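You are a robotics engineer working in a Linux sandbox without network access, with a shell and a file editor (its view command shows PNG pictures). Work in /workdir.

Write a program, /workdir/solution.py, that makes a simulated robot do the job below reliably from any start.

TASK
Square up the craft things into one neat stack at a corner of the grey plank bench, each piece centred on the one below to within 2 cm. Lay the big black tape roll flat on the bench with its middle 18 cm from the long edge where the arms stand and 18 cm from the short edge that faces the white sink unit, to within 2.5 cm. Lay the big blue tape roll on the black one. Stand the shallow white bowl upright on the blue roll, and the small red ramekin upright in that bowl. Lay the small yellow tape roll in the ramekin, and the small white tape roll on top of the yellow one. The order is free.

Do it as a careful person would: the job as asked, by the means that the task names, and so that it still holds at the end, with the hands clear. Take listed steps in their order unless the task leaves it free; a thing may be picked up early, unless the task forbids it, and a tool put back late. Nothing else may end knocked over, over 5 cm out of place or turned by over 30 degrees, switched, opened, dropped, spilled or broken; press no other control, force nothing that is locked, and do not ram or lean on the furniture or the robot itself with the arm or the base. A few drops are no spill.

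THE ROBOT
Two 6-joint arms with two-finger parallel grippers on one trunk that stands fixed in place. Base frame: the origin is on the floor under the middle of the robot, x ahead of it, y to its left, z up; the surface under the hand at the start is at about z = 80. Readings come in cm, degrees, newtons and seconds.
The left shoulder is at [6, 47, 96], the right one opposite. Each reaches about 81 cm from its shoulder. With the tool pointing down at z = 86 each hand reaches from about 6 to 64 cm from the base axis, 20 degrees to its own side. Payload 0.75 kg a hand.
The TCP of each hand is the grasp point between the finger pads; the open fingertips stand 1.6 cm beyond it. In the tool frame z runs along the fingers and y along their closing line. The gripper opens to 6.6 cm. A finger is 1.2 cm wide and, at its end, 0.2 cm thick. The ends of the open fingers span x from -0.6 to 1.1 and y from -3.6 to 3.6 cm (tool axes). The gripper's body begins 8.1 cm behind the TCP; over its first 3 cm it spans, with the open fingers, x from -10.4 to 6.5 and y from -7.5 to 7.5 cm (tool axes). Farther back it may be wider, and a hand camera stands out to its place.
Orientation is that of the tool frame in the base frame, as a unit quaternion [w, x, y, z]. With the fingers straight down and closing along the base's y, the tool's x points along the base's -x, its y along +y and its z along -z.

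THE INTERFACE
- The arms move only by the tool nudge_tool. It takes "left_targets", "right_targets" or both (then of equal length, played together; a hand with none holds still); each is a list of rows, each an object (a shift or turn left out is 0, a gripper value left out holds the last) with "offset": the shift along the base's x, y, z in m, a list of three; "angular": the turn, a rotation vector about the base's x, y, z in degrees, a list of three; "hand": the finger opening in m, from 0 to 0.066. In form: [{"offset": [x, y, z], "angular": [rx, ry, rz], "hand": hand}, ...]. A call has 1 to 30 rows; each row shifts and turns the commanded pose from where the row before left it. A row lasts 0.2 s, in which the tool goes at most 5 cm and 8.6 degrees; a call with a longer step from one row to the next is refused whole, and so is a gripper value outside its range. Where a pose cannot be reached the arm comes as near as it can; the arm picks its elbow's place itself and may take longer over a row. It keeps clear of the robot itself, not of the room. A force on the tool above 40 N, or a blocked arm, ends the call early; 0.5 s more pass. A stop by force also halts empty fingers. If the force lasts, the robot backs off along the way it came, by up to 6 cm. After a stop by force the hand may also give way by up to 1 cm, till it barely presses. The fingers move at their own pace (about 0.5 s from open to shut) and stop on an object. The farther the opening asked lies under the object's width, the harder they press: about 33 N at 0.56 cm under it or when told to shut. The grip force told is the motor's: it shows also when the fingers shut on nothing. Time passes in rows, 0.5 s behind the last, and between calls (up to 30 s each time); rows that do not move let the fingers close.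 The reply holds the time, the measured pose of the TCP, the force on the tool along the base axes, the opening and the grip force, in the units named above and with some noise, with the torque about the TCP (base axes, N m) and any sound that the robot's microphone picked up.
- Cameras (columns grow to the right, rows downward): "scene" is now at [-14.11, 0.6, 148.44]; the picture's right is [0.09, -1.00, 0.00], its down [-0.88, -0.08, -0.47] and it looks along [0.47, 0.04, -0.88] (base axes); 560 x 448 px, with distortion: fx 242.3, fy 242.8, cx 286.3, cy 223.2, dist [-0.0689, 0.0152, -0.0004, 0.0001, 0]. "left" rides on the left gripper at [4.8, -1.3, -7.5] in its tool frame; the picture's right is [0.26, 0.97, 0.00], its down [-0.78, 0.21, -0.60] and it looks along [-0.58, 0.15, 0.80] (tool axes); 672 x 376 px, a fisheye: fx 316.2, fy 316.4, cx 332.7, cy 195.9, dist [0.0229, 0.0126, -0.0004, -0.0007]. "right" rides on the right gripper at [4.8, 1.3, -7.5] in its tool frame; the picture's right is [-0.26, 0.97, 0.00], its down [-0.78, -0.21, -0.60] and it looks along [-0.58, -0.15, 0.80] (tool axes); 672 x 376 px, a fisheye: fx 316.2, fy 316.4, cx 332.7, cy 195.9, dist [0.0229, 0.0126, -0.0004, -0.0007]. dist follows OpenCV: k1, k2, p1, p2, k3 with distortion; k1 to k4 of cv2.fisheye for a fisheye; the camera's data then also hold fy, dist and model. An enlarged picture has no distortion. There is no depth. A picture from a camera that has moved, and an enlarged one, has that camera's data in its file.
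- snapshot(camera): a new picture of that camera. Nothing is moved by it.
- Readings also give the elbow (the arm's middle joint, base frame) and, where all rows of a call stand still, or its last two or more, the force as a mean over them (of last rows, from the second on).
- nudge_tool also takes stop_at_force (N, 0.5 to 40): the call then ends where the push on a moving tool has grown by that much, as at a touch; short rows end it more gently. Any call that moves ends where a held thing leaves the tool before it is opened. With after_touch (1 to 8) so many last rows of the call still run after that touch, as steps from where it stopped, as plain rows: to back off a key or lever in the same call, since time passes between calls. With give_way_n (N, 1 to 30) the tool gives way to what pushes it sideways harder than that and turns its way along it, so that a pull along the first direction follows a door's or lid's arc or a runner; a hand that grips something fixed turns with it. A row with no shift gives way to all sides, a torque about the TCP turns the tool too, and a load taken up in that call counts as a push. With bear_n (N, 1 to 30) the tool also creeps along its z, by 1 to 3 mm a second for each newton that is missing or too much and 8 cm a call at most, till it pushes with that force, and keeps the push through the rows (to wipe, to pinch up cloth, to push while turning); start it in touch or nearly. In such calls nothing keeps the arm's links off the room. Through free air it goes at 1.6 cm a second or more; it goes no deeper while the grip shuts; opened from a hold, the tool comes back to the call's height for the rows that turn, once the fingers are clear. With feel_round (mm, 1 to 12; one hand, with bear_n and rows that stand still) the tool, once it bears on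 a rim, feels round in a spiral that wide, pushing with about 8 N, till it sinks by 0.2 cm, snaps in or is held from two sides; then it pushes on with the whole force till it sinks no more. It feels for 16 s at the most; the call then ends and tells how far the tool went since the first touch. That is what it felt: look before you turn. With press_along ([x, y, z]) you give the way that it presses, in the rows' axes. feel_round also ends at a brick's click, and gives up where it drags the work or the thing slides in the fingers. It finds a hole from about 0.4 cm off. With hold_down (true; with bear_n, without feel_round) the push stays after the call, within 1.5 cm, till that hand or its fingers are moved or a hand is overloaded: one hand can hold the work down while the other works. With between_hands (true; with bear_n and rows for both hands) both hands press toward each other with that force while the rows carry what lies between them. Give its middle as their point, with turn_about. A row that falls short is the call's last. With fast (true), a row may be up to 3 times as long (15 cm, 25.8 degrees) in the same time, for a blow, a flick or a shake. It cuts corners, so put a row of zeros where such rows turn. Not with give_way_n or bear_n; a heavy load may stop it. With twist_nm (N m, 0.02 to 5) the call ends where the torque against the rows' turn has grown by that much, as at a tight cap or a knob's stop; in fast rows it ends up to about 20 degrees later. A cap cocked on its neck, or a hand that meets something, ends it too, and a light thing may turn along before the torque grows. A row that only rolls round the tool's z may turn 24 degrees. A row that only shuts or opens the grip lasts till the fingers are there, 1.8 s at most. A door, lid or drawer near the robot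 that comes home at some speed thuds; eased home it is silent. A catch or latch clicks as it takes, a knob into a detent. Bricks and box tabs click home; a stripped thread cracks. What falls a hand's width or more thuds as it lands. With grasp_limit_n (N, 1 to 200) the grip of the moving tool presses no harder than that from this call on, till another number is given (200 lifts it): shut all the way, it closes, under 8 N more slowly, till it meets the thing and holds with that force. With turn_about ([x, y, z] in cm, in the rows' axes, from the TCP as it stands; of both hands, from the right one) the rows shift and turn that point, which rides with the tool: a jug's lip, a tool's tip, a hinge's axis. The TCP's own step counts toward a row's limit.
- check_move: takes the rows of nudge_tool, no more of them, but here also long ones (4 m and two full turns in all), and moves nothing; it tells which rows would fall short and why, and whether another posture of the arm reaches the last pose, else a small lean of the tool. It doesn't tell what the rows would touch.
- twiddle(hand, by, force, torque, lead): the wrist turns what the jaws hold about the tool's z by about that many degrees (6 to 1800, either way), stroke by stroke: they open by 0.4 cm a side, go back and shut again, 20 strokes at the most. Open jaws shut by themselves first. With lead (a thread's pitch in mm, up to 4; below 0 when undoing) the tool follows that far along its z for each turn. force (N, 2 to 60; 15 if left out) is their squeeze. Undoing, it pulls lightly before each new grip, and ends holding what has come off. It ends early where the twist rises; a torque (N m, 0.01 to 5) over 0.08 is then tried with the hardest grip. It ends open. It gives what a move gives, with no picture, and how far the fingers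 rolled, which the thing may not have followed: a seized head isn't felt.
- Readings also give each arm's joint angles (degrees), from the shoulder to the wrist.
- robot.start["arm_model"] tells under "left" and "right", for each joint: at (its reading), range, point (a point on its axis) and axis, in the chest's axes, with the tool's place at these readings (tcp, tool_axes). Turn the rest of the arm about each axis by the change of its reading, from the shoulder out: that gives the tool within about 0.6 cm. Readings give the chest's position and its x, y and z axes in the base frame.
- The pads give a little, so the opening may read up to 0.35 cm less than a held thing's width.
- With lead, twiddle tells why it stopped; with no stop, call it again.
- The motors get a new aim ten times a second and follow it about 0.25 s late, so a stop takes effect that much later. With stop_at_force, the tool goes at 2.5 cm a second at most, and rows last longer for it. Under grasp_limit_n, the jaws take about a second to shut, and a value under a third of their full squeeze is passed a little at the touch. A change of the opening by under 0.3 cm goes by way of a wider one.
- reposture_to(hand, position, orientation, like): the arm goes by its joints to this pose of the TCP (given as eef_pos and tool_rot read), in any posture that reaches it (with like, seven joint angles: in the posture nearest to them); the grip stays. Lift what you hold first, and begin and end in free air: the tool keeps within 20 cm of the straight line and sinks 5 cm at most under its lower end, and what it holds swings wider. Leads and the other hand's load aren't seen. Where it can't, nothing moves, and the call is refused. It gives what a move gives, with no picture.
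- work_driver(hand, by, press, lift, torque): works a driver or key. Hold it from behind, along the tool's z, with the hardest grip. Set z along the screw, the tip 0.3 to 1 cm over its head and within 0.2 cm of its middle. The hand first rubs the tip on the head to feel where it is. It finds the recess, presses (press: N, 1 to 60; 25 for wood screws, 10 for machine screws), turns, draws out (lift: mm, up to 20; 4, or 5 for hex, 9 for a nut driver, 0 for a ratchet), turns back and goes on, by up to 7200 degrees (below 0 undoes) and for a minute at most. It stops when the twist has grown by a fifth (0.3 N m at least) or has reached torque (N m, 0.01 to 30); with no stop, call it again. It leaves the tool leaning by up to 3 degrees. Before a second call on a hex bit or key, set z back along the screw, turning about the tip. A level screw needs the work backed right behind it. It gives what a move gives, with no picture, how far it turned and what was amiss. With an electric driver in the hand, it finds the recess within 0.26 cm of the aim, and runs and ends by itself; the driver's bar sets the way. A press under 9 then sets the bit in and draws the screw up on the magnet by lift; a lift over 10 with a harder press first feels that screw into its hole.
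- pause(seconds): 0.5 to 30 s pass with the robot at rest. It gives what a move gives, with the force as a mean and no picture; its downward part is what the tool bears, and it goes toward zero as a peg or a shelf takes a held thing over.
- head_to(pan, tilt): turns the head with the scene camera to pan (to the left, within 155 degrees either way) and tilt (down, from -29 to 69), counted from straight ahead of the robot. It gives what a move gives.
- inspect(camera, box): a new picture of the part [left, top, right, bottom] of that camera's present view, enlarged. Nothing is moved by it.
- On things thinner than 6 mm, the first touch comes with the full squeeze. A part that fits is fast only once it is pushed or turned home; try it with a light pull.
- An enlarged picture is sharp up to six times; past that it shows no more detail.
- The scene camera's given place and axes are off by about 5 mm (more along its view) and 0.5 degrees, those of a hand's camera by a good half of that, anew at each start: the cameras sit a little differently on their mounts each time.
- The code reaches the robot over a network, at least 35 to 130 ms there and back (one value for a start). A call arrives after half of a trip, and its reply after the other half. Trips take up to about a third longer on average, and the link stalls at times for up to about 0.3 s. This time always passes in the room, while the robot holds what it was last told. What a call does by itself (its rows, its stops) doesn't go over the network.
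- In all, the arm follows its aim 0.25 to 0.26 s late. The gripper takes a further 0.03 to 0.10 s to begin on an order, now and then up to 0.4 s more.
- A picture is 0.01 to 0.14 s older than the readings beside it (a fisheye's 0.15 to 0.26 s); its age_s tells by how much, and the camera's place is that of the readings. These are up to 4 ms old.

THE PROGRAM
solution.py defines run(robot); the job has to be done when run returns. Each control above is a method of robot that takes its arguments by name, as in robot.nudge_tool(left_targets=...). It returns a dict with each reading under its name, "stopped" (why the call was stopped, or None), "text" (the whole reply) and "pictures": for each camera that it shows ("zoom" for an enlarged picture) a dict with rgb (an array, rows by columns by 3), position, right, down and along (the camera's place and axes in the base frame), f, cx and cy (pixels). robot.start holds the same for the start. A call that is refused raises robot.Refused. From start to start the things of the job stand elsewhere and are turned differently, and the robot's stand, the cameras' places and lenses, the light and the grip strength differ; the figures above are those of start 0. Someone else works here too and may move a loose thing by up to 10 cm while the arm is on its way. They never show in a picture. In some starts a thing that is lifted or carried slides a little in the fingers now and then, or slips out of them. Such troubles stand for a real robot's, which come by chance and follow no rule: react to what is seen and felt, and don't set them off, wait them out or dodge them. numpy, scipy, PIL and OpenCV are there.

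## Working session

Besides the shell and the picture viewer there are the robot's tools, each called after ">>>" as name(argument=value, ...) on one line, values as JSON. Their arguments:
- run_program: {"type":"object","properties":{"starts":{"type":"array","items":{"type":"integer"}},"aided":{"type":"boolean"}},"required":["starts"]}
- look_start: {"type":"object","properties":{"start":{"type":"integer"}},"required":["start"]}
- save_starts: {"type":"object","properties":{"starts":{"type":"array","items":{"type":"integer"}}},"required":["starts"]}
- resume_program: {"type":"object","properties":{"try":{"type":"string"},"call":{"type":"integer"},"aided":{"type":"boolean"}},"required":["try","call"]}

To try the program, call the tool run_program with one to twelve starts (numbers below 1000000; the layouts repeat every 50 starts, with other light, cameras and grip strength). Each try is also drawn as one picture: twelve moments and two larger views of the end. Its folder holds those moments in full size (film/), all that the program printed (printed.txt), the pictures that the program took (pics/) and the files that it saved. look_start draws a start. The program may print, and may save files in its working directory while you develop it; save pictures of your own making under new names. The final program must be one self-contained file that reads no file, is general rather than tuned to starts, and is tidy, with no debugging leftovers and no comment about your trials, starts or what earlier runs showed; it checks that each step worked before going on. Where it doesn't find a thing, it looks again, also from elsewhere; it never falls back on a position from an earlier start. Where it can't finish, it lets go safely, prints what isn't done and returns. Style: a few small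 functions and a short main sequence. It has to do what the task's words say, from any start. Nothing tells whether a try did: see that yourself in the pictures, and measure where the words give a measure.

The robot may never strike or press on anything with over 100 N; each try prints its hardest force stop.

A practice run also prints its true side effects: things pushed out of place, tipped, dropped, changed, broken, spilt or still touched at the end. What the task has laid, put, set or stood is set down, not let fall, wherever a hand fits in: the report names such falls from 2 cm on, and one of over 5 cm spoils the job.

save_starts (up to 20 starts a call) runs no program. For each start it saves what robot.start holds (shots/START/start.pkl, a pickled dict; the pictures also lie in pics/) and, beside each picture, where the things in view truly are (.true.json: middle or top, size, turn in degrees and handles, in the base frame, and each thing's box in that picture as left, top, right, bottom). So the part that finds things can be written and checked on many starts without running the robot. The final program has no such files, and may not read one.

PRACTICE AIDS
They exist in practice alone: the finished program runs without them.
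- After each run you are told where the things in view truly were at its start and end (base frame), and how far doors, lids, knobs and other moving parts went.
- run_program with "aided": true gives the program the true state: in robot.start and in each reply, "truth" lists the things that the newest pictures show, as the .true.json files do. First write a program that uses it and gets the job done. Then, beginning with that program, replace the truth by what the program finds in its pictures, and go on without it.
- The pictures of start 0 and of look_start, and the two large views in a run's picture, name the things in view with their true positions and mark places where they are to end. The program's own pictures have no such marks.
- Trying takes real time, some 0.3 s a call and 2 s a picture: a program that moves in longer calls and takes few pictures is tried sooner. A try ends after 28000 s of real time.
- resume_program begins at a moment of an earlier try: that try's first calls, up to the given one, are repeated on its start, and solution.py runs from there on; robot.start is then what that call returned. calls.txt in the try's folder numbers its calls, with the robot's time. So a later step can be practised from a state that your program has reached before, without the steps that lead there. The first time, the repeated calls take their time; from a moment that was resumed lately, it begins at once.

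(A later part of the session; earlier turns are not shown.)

>>> run_program(starts=[7,8,9,10,11,12,13,14,15,16,17,18], aided=true)

```text
start 7: the program ran to its end; ended at 259 s after 201 calls; force stops 0; side effects: none; picture: runs/016_start7/film.png
truly, at the start (base frame, cm): duct tape middle [34.8, 15.1, 82.4], turned -157.0 degrees; bench top top [62.5, 62.0, 80.0], turned -90.0 degrees; masking tape middle [53.2, -11.3, 81.2], turned -86.0 degrees; shallow bowl middle [54.9, 31.2, 82.2], turned 83.0 degrees; ramekin middle [53.8, 2.5, 82.3], turned -162.0 degrees; dish top [54.9, 31.2, 80.5], turned 83.0 degrees; insulating tape middle [40.5, 28.3, 80.9], turned 71.0 degrees; ramekin top [53.8, 2.5, 80.8], turned -162.0 degrees; insulating tape middle [30.2, -14.7, 80.9], turned 39.0 degrees
truly, at the end (base frame, cm): duct tape middle [38.6, 0.1, 82.4], turned -163.0 degrees; bench top top [62.5, 62.0, 80.0], turned -90.0 degrees; masking tape middle [38.6, 0.2, 86.0], turned -72.0 degrees; shallow bowl middle [39.1, 0.2, 89.5], turned 80.0 degrees; ramekin middle [38.5, 0.2, 90.1], turned -178.0 degrees; dish top [39.1, 0.2, 87.8], turned 80.0 degrees; insulating tape middle [38.6, 0.2, 89.5], turned 40.0 degrees; ramekin top [38.5, 0.2, 88.6], turned -178.0 degrees; insulating tape middle [38.4, 0.4, 91.4], turned 72.0 degrees
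truly, parts that move: air pump dial turns from 0 (shut) to 90 (open) degrees: 0 at the start, 0 to 0 on the way, 0 at the end
Trying again: the blue roll slipped out of the fingers.
The stack is done.
blaL10 bluR15 bluR15 bowL10 ramL35 yelL10 whiR10

start 8: the program ran to its end; ended at 381 s after 293 calls; force stops 0; side effects: none; picture: runs/016_start8/film.png
truly, at the start (base frame, cm): duct tape middle [42.5, 15.1, 82.4], turned -100.0 degrees; bench top top [62.5, 62.0, 80.0], turned -90.0 degrees; masking tape middle [54.5, -11.9, 81.2], turned -108.0 degrees; shallow bowl middle [48.2, 35.1, 82.2], turned 93.0 degrees; ramekin middle [58.2, 15.4, 82.3], turned 144.0 degrees; dish top [48.2, 35.1, 80.5], turned 93.0 degrees; insulating tape middle [25.5, 28.9, 80.9], turned 164.0 degrees; ramekin top [58.2, 15.4, 80.8], turned 144.0 degrees; insulating tape middle [33.3, -13.4, 80.9], turned 85.0 degrees
truly, at the end (base frame, cm): duct tape middle [38.3, 0.0, 82.4], turned -101.0 degrees; bench top top [62.5, 62.0, 80.0], turned -90.0 degrees; masking tape middle [38.2, 0.0, 86.0], turned -56.0 degrees; shallow bowl middle [38.6, -0.1, 89.5], turned 81.0 degrees; ramekin middle [38.4, 0.0, 90.1], turned 120.0 degrees; dish top [38.6, -0.1, 87.8], turned 81.0 degrees; insulating tape middle [38.0, 0.2, 89.5], turned 151.0 degrees; ramekin top [38.4, 0.0, 88.6], turned 120.0 degrees; insulating tape middle [38.1, 0.0, 91.4], turned 117.0 degrees
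truly, parts that move: air pump dial turns from 0 (shut) to 90 (open) degrees: 0 at the start, 0 to 0 on the way, 0 at the end
Trying again: the blue roll is not where it was.
The stack is done.
blaL10 bluR15 bluR25 bluL10* bluL10 bluL10* bluL10 bowL10 ramL20 yelL10 whiR10

start 9: the program ran to its end; ended at 295 s after 224 calls; force stops 0; side effects: none; picture: runs/016_start9/film.png
truly, at the start (base frame, cm): duct tape middle [36.0, 4.0, 82.4], turned -90.0 degrees; bench top top [62.5, 52.0, 80.0], turned -90.0 degrees; masking tape middle [64.5, -18.4, 81.2], turned 128.0 degrees; shallow bowl middle [57.8, 18.8, 82.2], turned 97.0 degrees; ramekin middle [53.6, -0.1, 82.3], turned 61.0 degrees; dish top [57.8, 18.8, 80.5], turned 97.0 degrees; insulating tape middle [35.4, 30.5, 80.9], turned 116.0 degrees; ramekin top [53.6, -0.1, 80.8], turned 61.0 degrees; insulating tape middle [26.8, -22.7, 80.9], turned -23.0 degrees
truly, at the end (base frame, cm): duct tape middle [38.3, -9.9, 82.4], turned -87.0 degrees; bench top top [62.5, 52.0, 80.0], turned -90.0 degrees; masking tape middle [38.1, -9.7, 86.0], turned 177.0 degrees; shallow bowl middle [38.1, -9.7, 89.5], turned 107.0 degrees; ramekin middle [38.0, -9.5, 90.1], turned 82.0 degrees; dish top [38.1, -9.7, 87.8], turned 107.0 degrees; insulating tape middle [38.1, -9.5, 89.5], turned 18.0 degrees; ramekin top [38.0, -9.5, 88.6], turned 82.0 degrees; insulating tape middle [38.1, -9.4, 91.4], turned -72.0 degrees
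truly, parts that move: air pump dial turns from 0 (shut) to 90 (open) degrees: 0 at the start, 0 to 0 on the way, 0 at the end
The stack is done.
blaR10 bluR25 bowL20 ramR30 yelL0* yelR0 whiR0

start 10: the program ran to its end; ended at 345 s after 253 calls; force stops 2, the hardest at 40 N; side effects: none; picture: runs/016_start10/film.png
truly, at the start (base frame, cm): duct tape middle [30.0, 13.7, 82.4], turned 70.0 degrees; bench top top [62.5, 57.0, 80.0], turned -90.0 degrees; masking tape middle [53.1, -12.8, 81.2], turned 80.0 degrees; shallow bowl middle [65.4, 18.5, 82.2], turned 98.0 degrees; ramekin middle [59.1, 1.4, 82.3], turned 169.0 degrees; dish top [65.4, 18.5, 80.5], turned 98.0 degrees; insulating tape middle [45.6, 29.6, 80.9], turned -67.0 degrees; ramekin top [59.1, 1.4, 80.8], turned 169.0 degrees; insulating tape middle [38.5, -19.2, 80.9], turned 83.0 degrees
truly, at the end (base frame, cm): duct tape middle [38.9, -5.3, 82.4], turned 79.0 degrees; bench top top [62.5, 57.0, 80.0], turned -90.0 degrees; masking tape middle [38.8, -5.2, 86.0], turned 125.0 degrees; shallow bowl middle [39.1, -5.6, 89.5], turned 49.0 degrees; ramekin middle [38.6, -5.3, 90.1], turned 116.0 degrees; dish top [39.1, -5.6, 87.8], turned 49.0 degrees; insulating tape middle [38.6, -4.9, 89.5], turned -91.0 degrees; ramekin top [38.6, -5.3, 88.6], turned 116.0 degrees; insulating tape middle [38.8, -5.3, 91.4], turned 95.0 degrees
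truly, parts that move: air pump dial turns from 0 (shut) to 90 (open) degrees: 0 at the start, 0 to 0 on the way, 0 at the end
Trying again: the blue roll is not where it was.
Trying again: the left hand did not get to where it was sent.
STOPPED place c213 (left hand): the force on the tool passed its limit a
STOPPED place c218 (left hand): the force on the tool passed its limit a
The stack is done.
blaL20 bluR10 bluR20 bowL20 ramL40 yelL15 yelL15 whiR10

start 11: the program ran to its end; ended at 535 s after 389 calls; force stops 0; side effects: dish tipped; shallow bowl was let fall 3 cm into its place; picture: runs/016_start11/film.png
truly, at the start (base frame, cm): duct tape middle [37.5, 8.7, 82.4], turned 166.0 degrees; bench top top [62.5, 57.0, 80.0], turned -90.0 degrees; masking tape middle [66.6, -14.0, 81.2], turned -86.0 degrees; shallow bowl middle [50.4, 25.9, 82.2], turned 79.0 degrees; ramekin middle [63.8, 9.6, 82.3], turned 48.0 degrees; dish top [50.4, 25.9, 80.5], turned 79.0 degrees; insulating tape middle [35.4, 26.7, 80.9], turned 5.0 degrees; ramekin top [63.8, 9.6, 80.8], turned 48.0 degrees; insulating tape middle [52.2, -18.3, 80.9], turned 4.0 degrees
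truly, at the end (base frame, cm): duct tape middle [38.6, -5.0, 82.4], turned -178.0 degrees; bench top top [62.5, 57.0, 80.0], turned -90.0 degrees; masking tape middle [39.2, -5.3, 86.0], turned -30.0 degrees; shallow bowl middle [34.1, 3.3, 85.3], turned 55.0 degrees; ramekin middle [52.8, 17.2, 82.3], turned 14.0 degrees; dish top [34.7, 2.2, 84.3], turned 55.0 degrees; insulating tape middle [35.4, 26.7, 80.9], turned 5.0 degrees; ramekin top [52.8, 17.2, 80.8], turned 14.0 degrees; insulating tape middle [52.2, -18.3, 80.9], turned 4.0 degrees
truly, parts that move: air pump dial turns from 0 (shut) to 90 (open) degrees: 0 at the start, 0 to 0 on the way, 0 at the end
Trying again: the bowl is not where it was.
Trying again: the bowl is not where it was.
Trying again: the bowl is not where it was.
Trying again: the bowl is not where it was.
Trying again: the bowl is not where it was.
Trying again: the left hand did not get to where it was sent.
Trying again: the bowl is not where it was.
Trying again: the bowl is not where it was.
Trying again: the left hand did not get to where it was sent.
Trying again: the bowl is not where it was.
Trying again: the bowl is not where it was.
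Trying again: the bowl is not where it was.
Trying again: the bowl is not where it was.
Trying again: the bowl is not where it was.
Trying again: the left hand did not get to where it was sent.
Trying again: the bowl is not where it was.
Trying again: the left hand did not get to where it was sent.
Trying again: the bowl is not where it was.
Trying again: the bowl is not where it was.
Trying again: the bowl is not where it was.
Not in place: bowl, ramekin, yellow roll, white roll.
blaL20 bluR35 bowL10 ramL35* bowL40 bowL55 bowL55 bowL55 bowL55 bowL55 bowL55 bowL55 bowL55 bowL55 bowL55 bowL55 bowL55 bowL55 bowL55 bowL55 bowL55 bowL55 bowL55 bowL55

start 12: the program ran to its end; ended at 329 s after 242 calls; force stops 0; side effects: none; picture: runs/016_start12/film.png
truly, at the start (base frame, cm): duct tape middle [28.7, -7.1, 82.4], turned 164.0 degrees; bench top top [62.5, 52.0, 80.0], turned -90.0 degrees; masking tape middle [55.3, -21.6, 81.2], turned 77.0 degrees; shallow bowl middle [54.8, 14.4, 82.2], turned 99.0 degrees; ramekin middle [58.6, -6.2, 82.3], turned 54.0 degrees; dish top [54.8, 14.4, 80.5], turned 99.0 degrees; insulating tape middle [31.1, 21.9, 80.9], turned -161.0 degrees; ramekin top [58.6, -6.2, 80.8], turned 54.0 degrees; insulating tape middle [39.9, -24.8, 80.9], turned -141.0 degrees
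truly, at the end (base frame, cm): duct tape middle [38.5, -9.9, 82.4], turned 151.0 degrees; bench top top [62.5, 52.0, 80.0], turned -90.0 degrees; masking tape middle [38.7, -9.7, 86.0], turned 94.0 degrees; shallow bowl middle [38.8, -9.8, 89.5], turned 142.0 degrees; ramekin middle [38.6, -9.3, 90.1], turned 91.0 degrees; dish top [38.8, -9.8, 87.8], turned 142.0 degrees; insulating tape middle [38.6, -9.3, 89.5], turned 131.0 degrees; ramekin top [38.6, -9.3, 88.6], turned 91.0 degrees; insulating tape middle [38.6, -9.3, 91.4], turned -137.0 degrees
truly, parts that move: air pump dial turns from 0 (shut) to 90 (open) degrees: 0 at the start, 0 to 0 on the way, 0 at the end
Trying again: the blue roll slipped out of the fingers.
Trying again: the bowl is not where it was.
The stack is done.
blaR0 bluR5 bluR15 bowL20 bowL10 ramR30 yelL0* yelR0 whiR5

start 13: the program ran to its end; ended at 276 s after 204 calls; force stops 0; side effects: none; picture: runs/016_start13/film.png
truly, at the start (base frame, cm): duct tape middle [28.0, -6.9, 82.4], turned 125.0 degrees; masking tape middle [53.5, -24.9, 81.2], turned -90.0 degrees; shallow bowl middle [57.9, 1.7, 82.2], turned 179.0 degrees; ramekin middle [67.3, -14.6, 82.3], turned -2.0 degrees; dish top [57.9, 1.7, 80.5], turned 179.0 degrees; insulating tape middle [37.1, 11.0, 80.9], turned -139.0 degrees; insulating tape middle [42.0, -29.2, 80.9], turned -39.0 degrees
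truly, at the end (base frame, cm): duct tape middle [38.6, -15.2, 82.4], turned 109.0 degrees; bench top top [62.5, 47.0, 80.0], turned -90.0 degrees; masking tape middle [38.5, -15.0, 86.0], turned -71.0 degrees; shallow bowl middle [38.6, -15.1, 89.5], turned -120.0 degrees; ramekin middle [38.5, -15.2, 90.1], turned 48.0 degrees; dish top [38.6, -15.1, 87.8], turned -120.0 degrees; insulating tape middle [38.6, -15.0, 89.5], turned 155.0 degrees; ramekin top [38.5, -15.2, 88.6], turned 48.0 degrees; insulating tape middle [38.6, -15.1, 91.4], turned -49.0 degrees
The stack is done.
blaR0 bluR0 bowR25 ramR40 yelL0* yelR0 whiR5

start 14: the program ran to its end; ended at 332 s after 232 calls; force stops 0; side effects: none; picture: runs/016_start14/film.png
truly, at the start (base frame, cm): duct tape middle [36.0, 9.0, 82.4], turned -90.0 degrees; bench top top [62.5, 57.0, 80.0], turned -90.0 degrees; masking tape middle [62.7, -15.9, 81.2], turned -76.0 degrees; shallow bowl middle [60.4, 20.6, 82.2], turned -23.0 degrees; ramekin middle [53.2, -0.5, 82.3], turned 124.0 degrees; dish top [60.4, 20.6, 80.5], turned -23.0 degrees; insulating tape middle [31.1, 24.1, 80.9], turned -80.0 degrees; ramekin top [53.2, -0.5, 80.8], turned 124.0 degrees; insulating tape middle [37.0, -16.3, 80.9], turned -99.0 degrees
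truly, at the end (base frame, cm): duct tape middle [38.5, -5.2, 82.4], turned -83.0 degrees; bench top top [62.5, 57.0, 80.0], turned -90.0 degrees; masking tape middle [38.6, -5.3, 86.0], turned -24.0 degrees; shallow bowl middle [39.0, -5.3, 89.5], turned -40.0 degrees; ramekin middle [38.7, -5.3, 90.1], turned 90.0 degrees; dish top [39.0, -5.3, 87.8], turned -40.0 degrees; insulating tape middle [38.7, -5.1, 89.5], turned -176.0 degrees; ramekin top [38.7, -5.3, 88.6], turned 90.0 degrees; insulating tape middle [38.8, -5.2, 91.4], turned -138.0 degrees
truly, parts that move: air pump dial turns from 0 (shut) to 90 (open) degrees: 0 at the start, 0 to 0 on the way, 0 at the end
The stack is done.
blaL15 bluR25 whiR0* bowL15 ramL35 yelL5* yelR5 whiR5

start 15: the program ran to its end; ended at 331 s after 225 calls; force stops 0; side effects: none; picture: runs/016_start15/film.png
truly, at the start (base frame, cm): duct tape middle [39.9, 8.1, 82.4], turned -171.0 degrees; bench top top [62.5, 57.0, 80.0], turned -90.0 degrees; masking tape middle [56.9, -17.6, 81.2], turned 170.0 degrees; shallow bowl middle [55.2, 27.1, 82.2], turned -77.0 degrees; ramekin middle [57.2, 1.3, 82.3], turned 175.0 degrees; dish top [55.2, 27.1, 80.5], turned -77.0 degrees; insulating tape middle [33.6, 29.6, 80.9], turned 123.0 degrees; ramekin top [57.2, 1.3, 80.8], turned 175.0 degrees; insulating tape middle [38.0, -16.9, 80.9], turned 74.0 degrees
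truly, at the end (base frame, cm): duct tape middle [38.7, -5.3, 82.4], turned -153.0 degrees; bench top top [62.5, 57.0, 80.0], turned -90.0 degrees; masking tape middle [38.9, -5.2, 86.0], turned -140.0 degrees; shallow bowl middle [39.0, -5.2, 89.5], turned -69.0 degrees; ramekin middle [38.8, -5.3, 90.1], turned 125.0 degrees; dish top [39.0, -5.2, 87.8], turned -69.0 degrees; insulating tape middle [38.7, -5.2, 89.5], turned -7.0 degrees; ramekin top [38.8, -5.3, 88.6], turned 125.0 degrees; insulating tape middle [38.7, -5.3, 91.4], turned 52.0 degrees
truly, parts that move: air pump dial turns from 0 (shut) to 90 (open) degrees: 0 at the start, 0 to 0 on the way, 0 at the end
The stack is done.
blaL15 bluR10 whiR0* bowL15 ramL35 yelL5* yelR5 whiR5

start 16: the program ran to its end; ended at 283 s after 212 calls; force stops 0; side effects: none; picture: runs/016_start16/film.png
truly, at the start (base frame, cm): duct tape middle [30.3, 2.7, 82.4], turned 78.0 degrees; bench top top [62.5, 52.0, 80.0], turned -90.0 degrees; masking tape middle [66.2, -23.0, 81.2], turned -161.0 degrees; shallow bowl middle [58.4, 22.1, 82.2], turned -164.0 degrees; ramekin middle [53.3, -2.4, 82.3], turned -31.0 degrees; dish top [58.4, 22.1, 80.5], turned -164.0 degrees; insulating tape middle [26.3, 19.9, 80.9], turned 120.0 degrees; ramekin top [53.3, -2.4, 80.8], turned -31.0 degrees; insulating tape middle [52.6, -18.8, 80.9], turned -83.0 degrees
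truly, at the end (base frame, cm): duct tape middle [38.6, -10.2, 82.4], turned 61.0 degrees; bench top top [62.5, 52.0, 80.0], turned -90.0 degrees; masking tape middle [38.4, -10.3, 86.0], turned -103.0 degrees; shallow bowl middle [38.7, -10.6, 89.5], turned -154.0 degrees; ramekin middle [38.2, -10.5, 90.1], turned -12.0 degrees; dish top [38.7, -10.6, 87.8], turned -154.0 degrees; insulating tape middle [38.1, -10.3, 89.5], turned 65.0 degrees; ramekin top [38.2, -10.5, 88.6], turned -12.0 degrees; insulating tape middle [38.2, -10.4, 91.4], turned -46.0 degrees
truly, parts that move: air pump dial turns from 0 (shut) to 90 (open) degrees: 0 at the start, 0 to 0 on the way, 0 at the end
The stack is done.
blaR5 bluR25 bowL20 ramR25 yelL0* yelR0 whiR0

start 17: the program ran to its end; ended at 344 s after 244 calls; force stops 0; side effects: none; picture: runs/016_start17/film.png
truly, at the start (base frame, cm): duct tape middle [27.6, -1.0, 82.4], turned 102.0 degrees; bench top top [62.5, 47.0, 80.0], turned -90.0 degrees; masking tape middle [63.0, -27.7, 81.2], turned 106.0 degrees; shallow bowl middle [62.0, 7.8, 82.2], turned 86.0 degrees; ramekin middle [62.2, -11.6, 82.3], turned 62.0 degrees; dish top [62.0, 7.8, 80.5], turned 86.0 degrees; insulating tape middle [26.9, 16.1, 80.9], turned 151.0 degrees; ramekin top [62.2, -11.6, 80.8], turned 62.0 degrees; insulating tape middle [33.6, -27.1, 80.9], turned 160.0 degrees
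truly, at the end (base frame, cm): duct tape middle [38.7, -15.1, 82.4], turned 82.0 degrees; bench top top [62.5, 47.0, 80.0], turned -90.0 degrees; masking tape middle [38.6, -15.0, 86.0], turned 148.0 degrees; shallow bowl middle [38.9, -15.2, 89.5], turned 68.0 degrees; ramekin middle [38.6, -14.9, 90.1], turned 115.0 degrees; dish top [38.9, -15.2, 87.8], turned 68.0 degrees; insulating tape middle [38.8, -14.9, 89.5], turned 154.0 degrees; ramekin top [38.6, -14.9, 88.6], turned 115.0 degrees; insulating tape middle [38.6, -14.9, 91.4], turned 170.0 degrees
truly, parts that move: air pump dial turns from 0 (shut) to 90 (open) degrees: 0 at the start, 0 to 0 on the way, 0 at the end
STOPPED place c134 (right hand): the held thing left the tool; the comma
Trying again: the ramekin slipped out of the fingers.
The stack is done.
blaR0 bluR15 whiR0* bowL35 ramR30 ramR20 yelL0* yelR10 whiR0

start 18: the program ran to its end; ended at 235 s after 173 calls; force stops 0; side effects: none; picture: runs/016_start18/film.png
truly, at the start (base frame, cm): duct tape middle [36.0, 9.0, 82.4], turned -90.0 degrees; bench top top [62.5, 57.0, 80.0], turned -90.0 degrees; masking tape middle [61.5, -13.8, 81.2], turned -159.0 degrees; shallow bowl middle [64.3, 17.8, 82.2], turned 66.0 degrees; ramekin middle [54.9, 1.6, 82.3], turned -95.0 degrees; dish top [64.3, 17.8, 80.5], turned 66.0 degrees; insulating tape middle [30.8, 30.5, 80.9], turned 84.0 degrees; ramekin top [54.9, 1.6, 80.8], turned -95.0 degrees; insulating tape middle [28.6, -15.9, 80.9], turned -7.0 degrees
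truly, at the end (base frame, cm): duct tape middle [38.5, -4.5, 82.4], turned -85.0 degrees; bench top top [62.5, 57.0, 80.0], turned -90.0 degrees; masking tape middle [38.1, -4.5, 86.0], turned -107.0 degrees; shallow bowl middle [38.2, -4.5, 89.5], turned 20.0 degrees; ramekin middle [37.9, -4.8, 90.1], turned -125.0 degrees; dish top [38.2, -4.5, 87.8], turned 20.0 degrees; insulating tape middle [37.7, -4.4, 89.5], turned 59.0 degrees; ramekin top [37.9, -4.8, 88.6], turned -125.0 degrees; insulating tape middle [38.0, -4.8, 91.4], turned -51.0 degrees
truly, parts that move: air pump dial turns from 0 (shut) to 90 (open) degrees: 0 at the start, 0 to 0 on the way, 0 at the end
The stack is done.
blaL15 bluR25 bowL20 ramL30 yelL15 whiR5
```

```bash
cd /workdir && grep -v "survey \(zoom\|foot\).*[0-9] $" runs/016_start11/log.txt | cut -c1-150 | awk '/MOVE bowl/{f=1} f{print} /MOVE ramekin/{exit}'
```

```text
  85 MOVE bowl left cost 1.4 [1, 10] yaw -40 -28 to [39.27 -5.38 91.6 ] 0.0s
  87       c71 grip 3 cmd [0. 0. 0.] miss  F [4.1, 0.3, 7.2] o 6.57
  91       c72 travel 18 cmd [ 30.46 -15.25 -24.06] miss [ 0.03  0.14 -0.92] F [-16.6, 3.7, -1.2] o 6.57
  91    #35 pick hand ['bowl'] d [-3.13  4.45 -0.05] up [0. 0.] q 0.47/0.48 
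  93       c74 travel 7 cmd [ 0.44  3.72 -1.06] miss [ 0.25 -0.21  0.34] F [1.1, -0.5, 5.7] o 6.57
  94       c75 settle 2 cmd [-0.25  0.21 -2.19] miss [-0.09  0.03 -0.  ] F [3.1, -0.9, 5.2] o 6.57
  94    #36 pick hand ['bowl'] d [-0.23  0.34 -0.05] up [0.01 0.  ] q 0.48/0.48 
  96       c77 grip 3 cmd [0. 0. 0.] miss  F [-6.5, -0.4, 1.9] o 3.38
  97       c78 settle 2 cmd [-0.02  0.32  0.11] miss [-0.01 -0.04 -0.1 ] F [-6.4, 0.2, 1.0] o 3.38
  98       c79 descend 5 cmd [ 0.01  0.04 -3.4 ] miss [0.1  0.03 0.39] F [2.7, -0.8, 4.5] o 3.38
  99       c80 settle 2 cmd [-0.1  -0.03 -0.39] miss [ 0.01  0.02 -0.02] F [-2.2, 0.5, 4.6] o 3.38
 101       c81 grip 3 cmd [0. 0. 0.] miss  F [1.2, -0.1, 5.6] o 0.39
 101   picked, shift [ 4.04 -5.86  0.21] twist [ 0.33 -0.43  0.  ] opening 0.39
 102       c82 rise 3 cmd [ 0.38 -0.04  4.55] miss [-0.28  0.05 -0.58] F [3.3, -1.0, -9.8] o 0.39
 106       c83 travel 18 cmd [-12.97 -29.45   6.08] miss [0.64 0.4  0.16] F [-12.7, 14.1, -4.4] o 0.39
 107       c84 settle 3 cmd [-0.58 -0.47  1.88] miss [ 0.2  -0.22 -0.01] F [15.1, -15.9, -2.6] o 0.39
 108       c85 settle 2 cmd [-0.2   0.22 -0.5 ] miss [-0.18 -0.13 -0.07] F [15.3, -16.5, -3.3] o 0.39
 108    #37 place zoom ['bowl'] d [-2.   -0.26 -0.83] up [0.05 0.08] q 0.19/1.00 FAIL
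 108    #38 place zoom ['bowl'] d [-2.24  0.96 -2.33] up [-0.17  0.47] q 0.29/1.00 FAIL
 108    #39 place foot ['blue roll'] d [0.04 0.01 0.  ] up [0. 0.] q 0.57/1.00 
 110       c87 settle 3 cmd [ 0.07  0.25 -3.02] miss [-0.23  0.06  0.45] F [2.0, -1.9, 4.7] o 0.39
 111       c88 settle 2 cmd [ 0.23 -0.06 -0.45] miss [-0.15  0.19 -0.45] F [-12.5, 12.1, -3.9] o 0.39
 112       c89 settle 3 cmd [ 0.25 -0.3   2.35] miss [ 0.19 -0.04  0.02] F [0.5, -1.1, -8.9] o 0.39
 112    #40 place zoom ['bowl'] d [ 0.02 -0.01 -1.  ] up [-0.09  0.1 ] q 0.21/1.00 FAIL
 112    #41 place zoom ['bowl'] d [-2.09  1.27 -1.88] up [-0.21 -0.33] q 0.34/1.00 FAIL
 113       c91 descend 4 cmd [-0.32  0.17 -3.13] miss [0.22 0.03 0.24] F [3.1, -2.0, 4.5] o 0.39
 115       c92 grip 3 cmd [0. 0. 0.] miss  F [-3.2, 4.1, -1.8] o 3.38
 115   placed, shift [ 4.04 -5.86  0.21] twist [ 0.33 -0.43  0.  ] miss [ 0.2   0.07 -0.01]
 116       c93 rise 4 cmd [ 0.06 -0.07  7.5 ] miss [-0.01 -0.25 -0.21] F [-0.3, 0.3, -8.1] o 3.38
 121       c94 travel 21 cmd [-17.68  41.07  14.92] miss [ 0.19 -0.24  2.4 ] F [1.0, -1.2, -7.7] o 3.38
 121    #45 survey zoom ['bowl'] d [-0.97 -0.56 -1.31] up [-0.16  0.14] q 0.35/1.00 FAIL
 121    #46 survey zoom ['bowl'] d [-0.27  0.1  -0.86] up [-0.05  0.  ] q 0.30/1.00 FAIL
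 121    #47 survey zoom ['bowl'] d [-0.13  0.8  -0.23] up [ 0.03 -0.04] q 0.28/1.00 FAIL
 121    #48 survey zoom ['bowl'] d [-0.86  0.36 -0.26] up [ 0.02 -0.02] q 0.34/1.00 FAIL
 121    #49 survey zoom ['bowl'] d [-0.3  -0.15  0.44] up [ 0.04 -0.03] q 0.33/1.00 FAIL
 121    #50 survey zoom ['bowl'] d [ 0.1  -0.71 -0.09] up [0.01 0.02] q 0.29/1.00 FAIL
 121    #51 survey zoom ['bowl'] d [ 0.08 -1.23 -0.55] up [-0.03  0.07] q 0.36/1.00 FAIL
 121    #52 survey zoom ['bowl'] d [ 0.39  1.05 -1.62] up [-0.12 -0.03] q 0.35/1.00 FAIL
 121    #53 survey zoom ['bowl'] d [-1.85  0.42  0.17] up [0.1  0.09] q 0.33/1.00 FAIL
 121    #54 survey zoom ['bowl'] d [-0.48 -0.03 -0.49] up [-0.17  0.13] q 0.39/1.00 FAIL
 121    #55 survey zoom ['bowl'] d [-2.82 -2.15  0.02] up [ 0.07 -0.38] q 0.34/1.00 FAIL
 121    #56 survey zoom ['bowl'] d [-0.    0.15  0.7 ] up [ 0.12 -0.23] q 0.43/1.00 FAIL
 121    #57 survey zoom ['bowl'] d [ 1.03  0.   -1.14] up [ 0.05 -0.21] q 0.30/1.00 FAIL
 121    #58 survey zoom ['bowl'] d [ 3.48 -1.93 -3.74] up [-0.24  0.33] q 0.30/1.00 FAIL
 121    #59 survey zoom ['bowl'] d [ 0.95  0.65 -2.01] up [ 0.05 -0.23] q 0.31/1.00 FAIL
 121    #60 survey zoom ['bowl'] d [-2.07  1.34  1.68] up [-0.34  0.07] q 0.43/1.00 FAIL
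 121    #61 survey zoom ['bowl'] d [-2.84  1.59 -1.66] up [-0.01 -0.05] q 0.33/1.00 FAIL
 130       c103 travel 25 cmd [ 24.75 -43.82 -16.71] miss [ 0.31  0.41 -0.76] F [-14.5, 16.9, -4.7] o 3.38
 131       c105 rise 3 cmd [-0.03  0.03  2.95] miss [ 0.07 -0.2   0.39] F [-2.4, 6.1, -7.2] o 3.38
 136       c106 travel 24 cmd [-24.89  43.86  13.55] miss [ 0.19 -0.2   2.05] F [1.2, -0.9, -8.7] o 3.38
 136    #62 survey hand ['bowl'] d [-0.16  0.15  0.09] up [ 0.   -0.07] q 0.39/1.00 FAIL
 136    #63 survey hand ['bowl'] d [ 0.08 -0.72  0.2 ] up [ 0.16 -0.13] q 0.41/0.78 FAIL
 136    #64 survey hand ['bowl'] d [ 0.65 -1.61 -2.32] up [ 0.07 -0.02] q 0.27/0.96 FAIL
 136    #65 survey hand ['bowl'] d [ 0.23 -0.66 -0.09] up [ 0.16 -0.05] q 0.18/1.00 FAIL
 136    #66 survey hand ['bowl'] d [-1.47 -0.58 -0.17] up [ 0.14 -0.06] q 0.26/0.70 FAIL
 136    #67 survey hand ['bowl'] d [ 0.24  0.07 -0.88] up [ 0.06 -0.01] q 0.32/0.78 FAIL
 136    #68 survey hand ['bowl'] d [ 0.12 -0.5   0.33] up [-0.02  0.01] q 0.22/0.71 FAIL
 136    #69 survey hand ['bowl'] d [-0.46  0.23 -2.39] up [ 0.05 -0.02] q 0.23/0.63 FAIL
 136    #70 survey hand ['bowl'] d [ 2.95 -0.51 -0.61] up [-0.03 -0.29] q 0.46/1.00 FAIL
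 136    #71 survey hand ['bowl'] d [ 0.67 -0.56 -0.29] up [ 0.14 -0.13] q 0.45/0.80 
 136 built 2 goal [39.07 -5.8  80.  ] whi[ 52.7 -19.2  81.9] yel[36.3 25.8 81.9] ram[64.7  8.6 84.6] bow[64.5  6.  84. ]~11 blu[39.7 -6.1 87.3] bla[39
 136 MOVE ramekin left cost 8.7 [1, 35] yaw -18 -47 to [53.99 16.12 84.6 ] 0.4s
```

```bash
cd /workdir && grep -v "survey \(zoom\|foot\).*[0-9] $" runs/016_start8/log.txt | grep -v "  c[0-9]* " | cut -c1-200 | awk '/MOVE blue/{f=1} f{print} /MOVE bowl/{exit}' | grep -v "pick hand\|FAIL"
```

```text
  47 MOVE blue roll right cost 1.2 [-1, 15] yaw 21 56 to [37.   -0.93 87.3 ] 0.0s
  58 PRINT Trying again: the blue roll is not where it was.
  66 built 1 goal [37.1  -0.86 80.  ] whi[ 31.9 -14.3  81.9] yel[24.4 28.  81.9] ram[56.9 14.3 84.6] bow[46.9 33.9 84.3] blu[56.4 -9.  82.5] bla[37.  -0.9 84.8]
  66 MOVE blue roll right cost 3.0 [-1, 25] yaw 22 71 to [37.01 -0.95 87.3 ] 0.0s
  84   picked, shift [-1.46 -0.89  0.34] twist [ 4.17  0.35 -0.  ] opening 1.63
  90    #35 place zoom ['blue roll'] d [0.42 0.26 0.02] up [0.03 0.02] q 0.74/1.00 
  90    #36 place foot ['black roll'] d [-0.04 -0.    0.01] up [0. 0.] q 0.70/1.00 
  93    #37 place zoom ['blue roll'] d [-0.05 -0.02  0.1 ] up [-0.  0.] q 0.78/1.00 
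  96   placed, shift [-1.09 -0.66  0.33] twist [ 3.    2.34 -0.09] miss [-0.13  0.14  0.2 ]
 103 built 0 goal [37.1  -0.86 80.  ] whi[ 31.9 -14.3  81.9] yel[24.4 28.  81.9] ram[56.9 14.3 84.6] bow[46.9 33.9 84.3] blu[37.  -0.9 87.3] bla[34.5 -1.7 84.8]
 103 MOVE blue roll left cost 1.9 [1, 10] yaw -40 -48 to [32.2  15.24 82.5 ] 0.2s
 118   picked, shift [-1.32 -1.45  0.01] twist [-0.68 -1.3  -0.  ] opening 1.7
 123    #46 place zoom ['blue roll'] d [ 0.34  0.   -0.26] up [0.   0.01] q 0.78/1.00 
 124    #47 place zoom ['blue roll'] d [-0.02  0.02  0.02] up [-0. -0.] q 0.80/1.00 
 128   placed, shift [-1.   -1.43 -0.28] twist [-0.83 -0.69 -0.  ] miss [ 0.1  -0.05 -0.13]
 133 built 1 goal [37.1  -0.86 80.  ] whi[ 31.9 -14.3  81.9] yel[24.4 28.  81.9] ram[56.9 14.3 84.6] bow[46.9 33.9 84.3] blu[32.2 15.1 82.5] bla[37.  -0.9 84.8]
 133 MOVE blue roll left cost 0.7 [1, 10] yaw -48 -40 to [37.02 -0.94 87.3 ] 0.0s
 149   picked, shift [-1.23 -1.36  0.1 ] twist [-0.58 -1.37  0.  ] opening 1.65
 153    #56 place zoom ['blue roll'] d [ 0.23 -0.14 -0.32] up [0.01 0.  ] q 0.73/1.00 
 153    #57 place foot ['black roll'] d [-0.04 -0.01  0.01] up [0. 0.] q 0.61/1.00 
 156    #58 place zoom ['blue roll'] d [-0.09 -0.01  0.09] up [-0.    0.01] q 0.76/1.00 
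 160   placed, shift [-1.09 -1.51 -0.18] twist [-0.95 -0.77  0.01] miss [-0.11 -0.04  0.06]
 166 built 0 goal [37.1  -0.86 80.  ] whi[ 31.9 -14.3  81.9] yel[24.4 28.  81.9] ram[56.9 14.3 84.6] bow[46.9 33.9 84.3] blu[37.  -1.  87.3] bla[35.6 -1.7 83.1]
 166 MOVE blue roll left cost 1.9 [1, 10] yaw -40 -48 to [32.2  15.24 82.5 ] 0.1s
 184   picked, shift [-1.33 -1.4   0.  ] twist [-0.65 -1.25 -0.  ] opening 1.56
 188    #67 place zoom ['blue roll'] d [ 0.43 -0.06 -0.25] up [ 0.01 -0.01] q 0.78/1.00 
 191    #68 place zoom ['blue roll'] d [ 0.01  0.01 -0.02] up [-0.  0.] q 0.80/1.00 
 194   placed, shift [-0.89 -1.45 -0.28] twist [-0.26 -0.71 -0.01] miss [ 0.02 -0.14 -0.12]
 200 built 1 goal [37.1  -0.86 80.  ] whi[ 31.9 -14.3  81.9] yel[24.4 28.  81.9] ram[56.9 14.3 84.6] bow[46.9 33.9 84.3] blu[32.1 15.  82.5] bla[37.  -0.9 84.8]
 200 MOVE blue roll left cost 0.7 [1, 10] yaw -48 -40 to [37.   -0.93 87.3 ] 0.0s
 215   picked, shift [-1.23 -1.37  0.06] twist [-0.33 -1.24 -0.  ] opening 1.55
 219    #77 place zoom ['blue roll'] d [ 0.11 -0.01 -0.35] up [ 0.01 -0.  ] q 0.76/1.00 
 219    #78 place foot ['black roll'] d [-0.03 -0.02  0.01] up [0. 0.] q 0.67/1.00 
 220    #79 place zoom ['blue roll'] d [-0.05 -0.    0.03] up [ 0.01 -0.  ] q 0.74/1.00 
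 225   placed, shift [-1.18 -1.38 -0.3 ] twist [-0.46 -0.68  0.  ] miss [-0.13  0.06 -0.  ]
 232 built 2 goal [37.1  -0.86 80.  ] whi[ 31.9 -14.3  81.9] yel[24.4 28.  81.9] ram[56.9 14.3 84.6] bow[46.9 33.9 84.3] blu[36.9 -0.9 87.3] bla[37.  -0.9 84.8]
 232 MOVE bowl left cost 0.8 [1, 10] yaw -30 -40 to [36.89 -0.88 91.6 ] 0.0s
```

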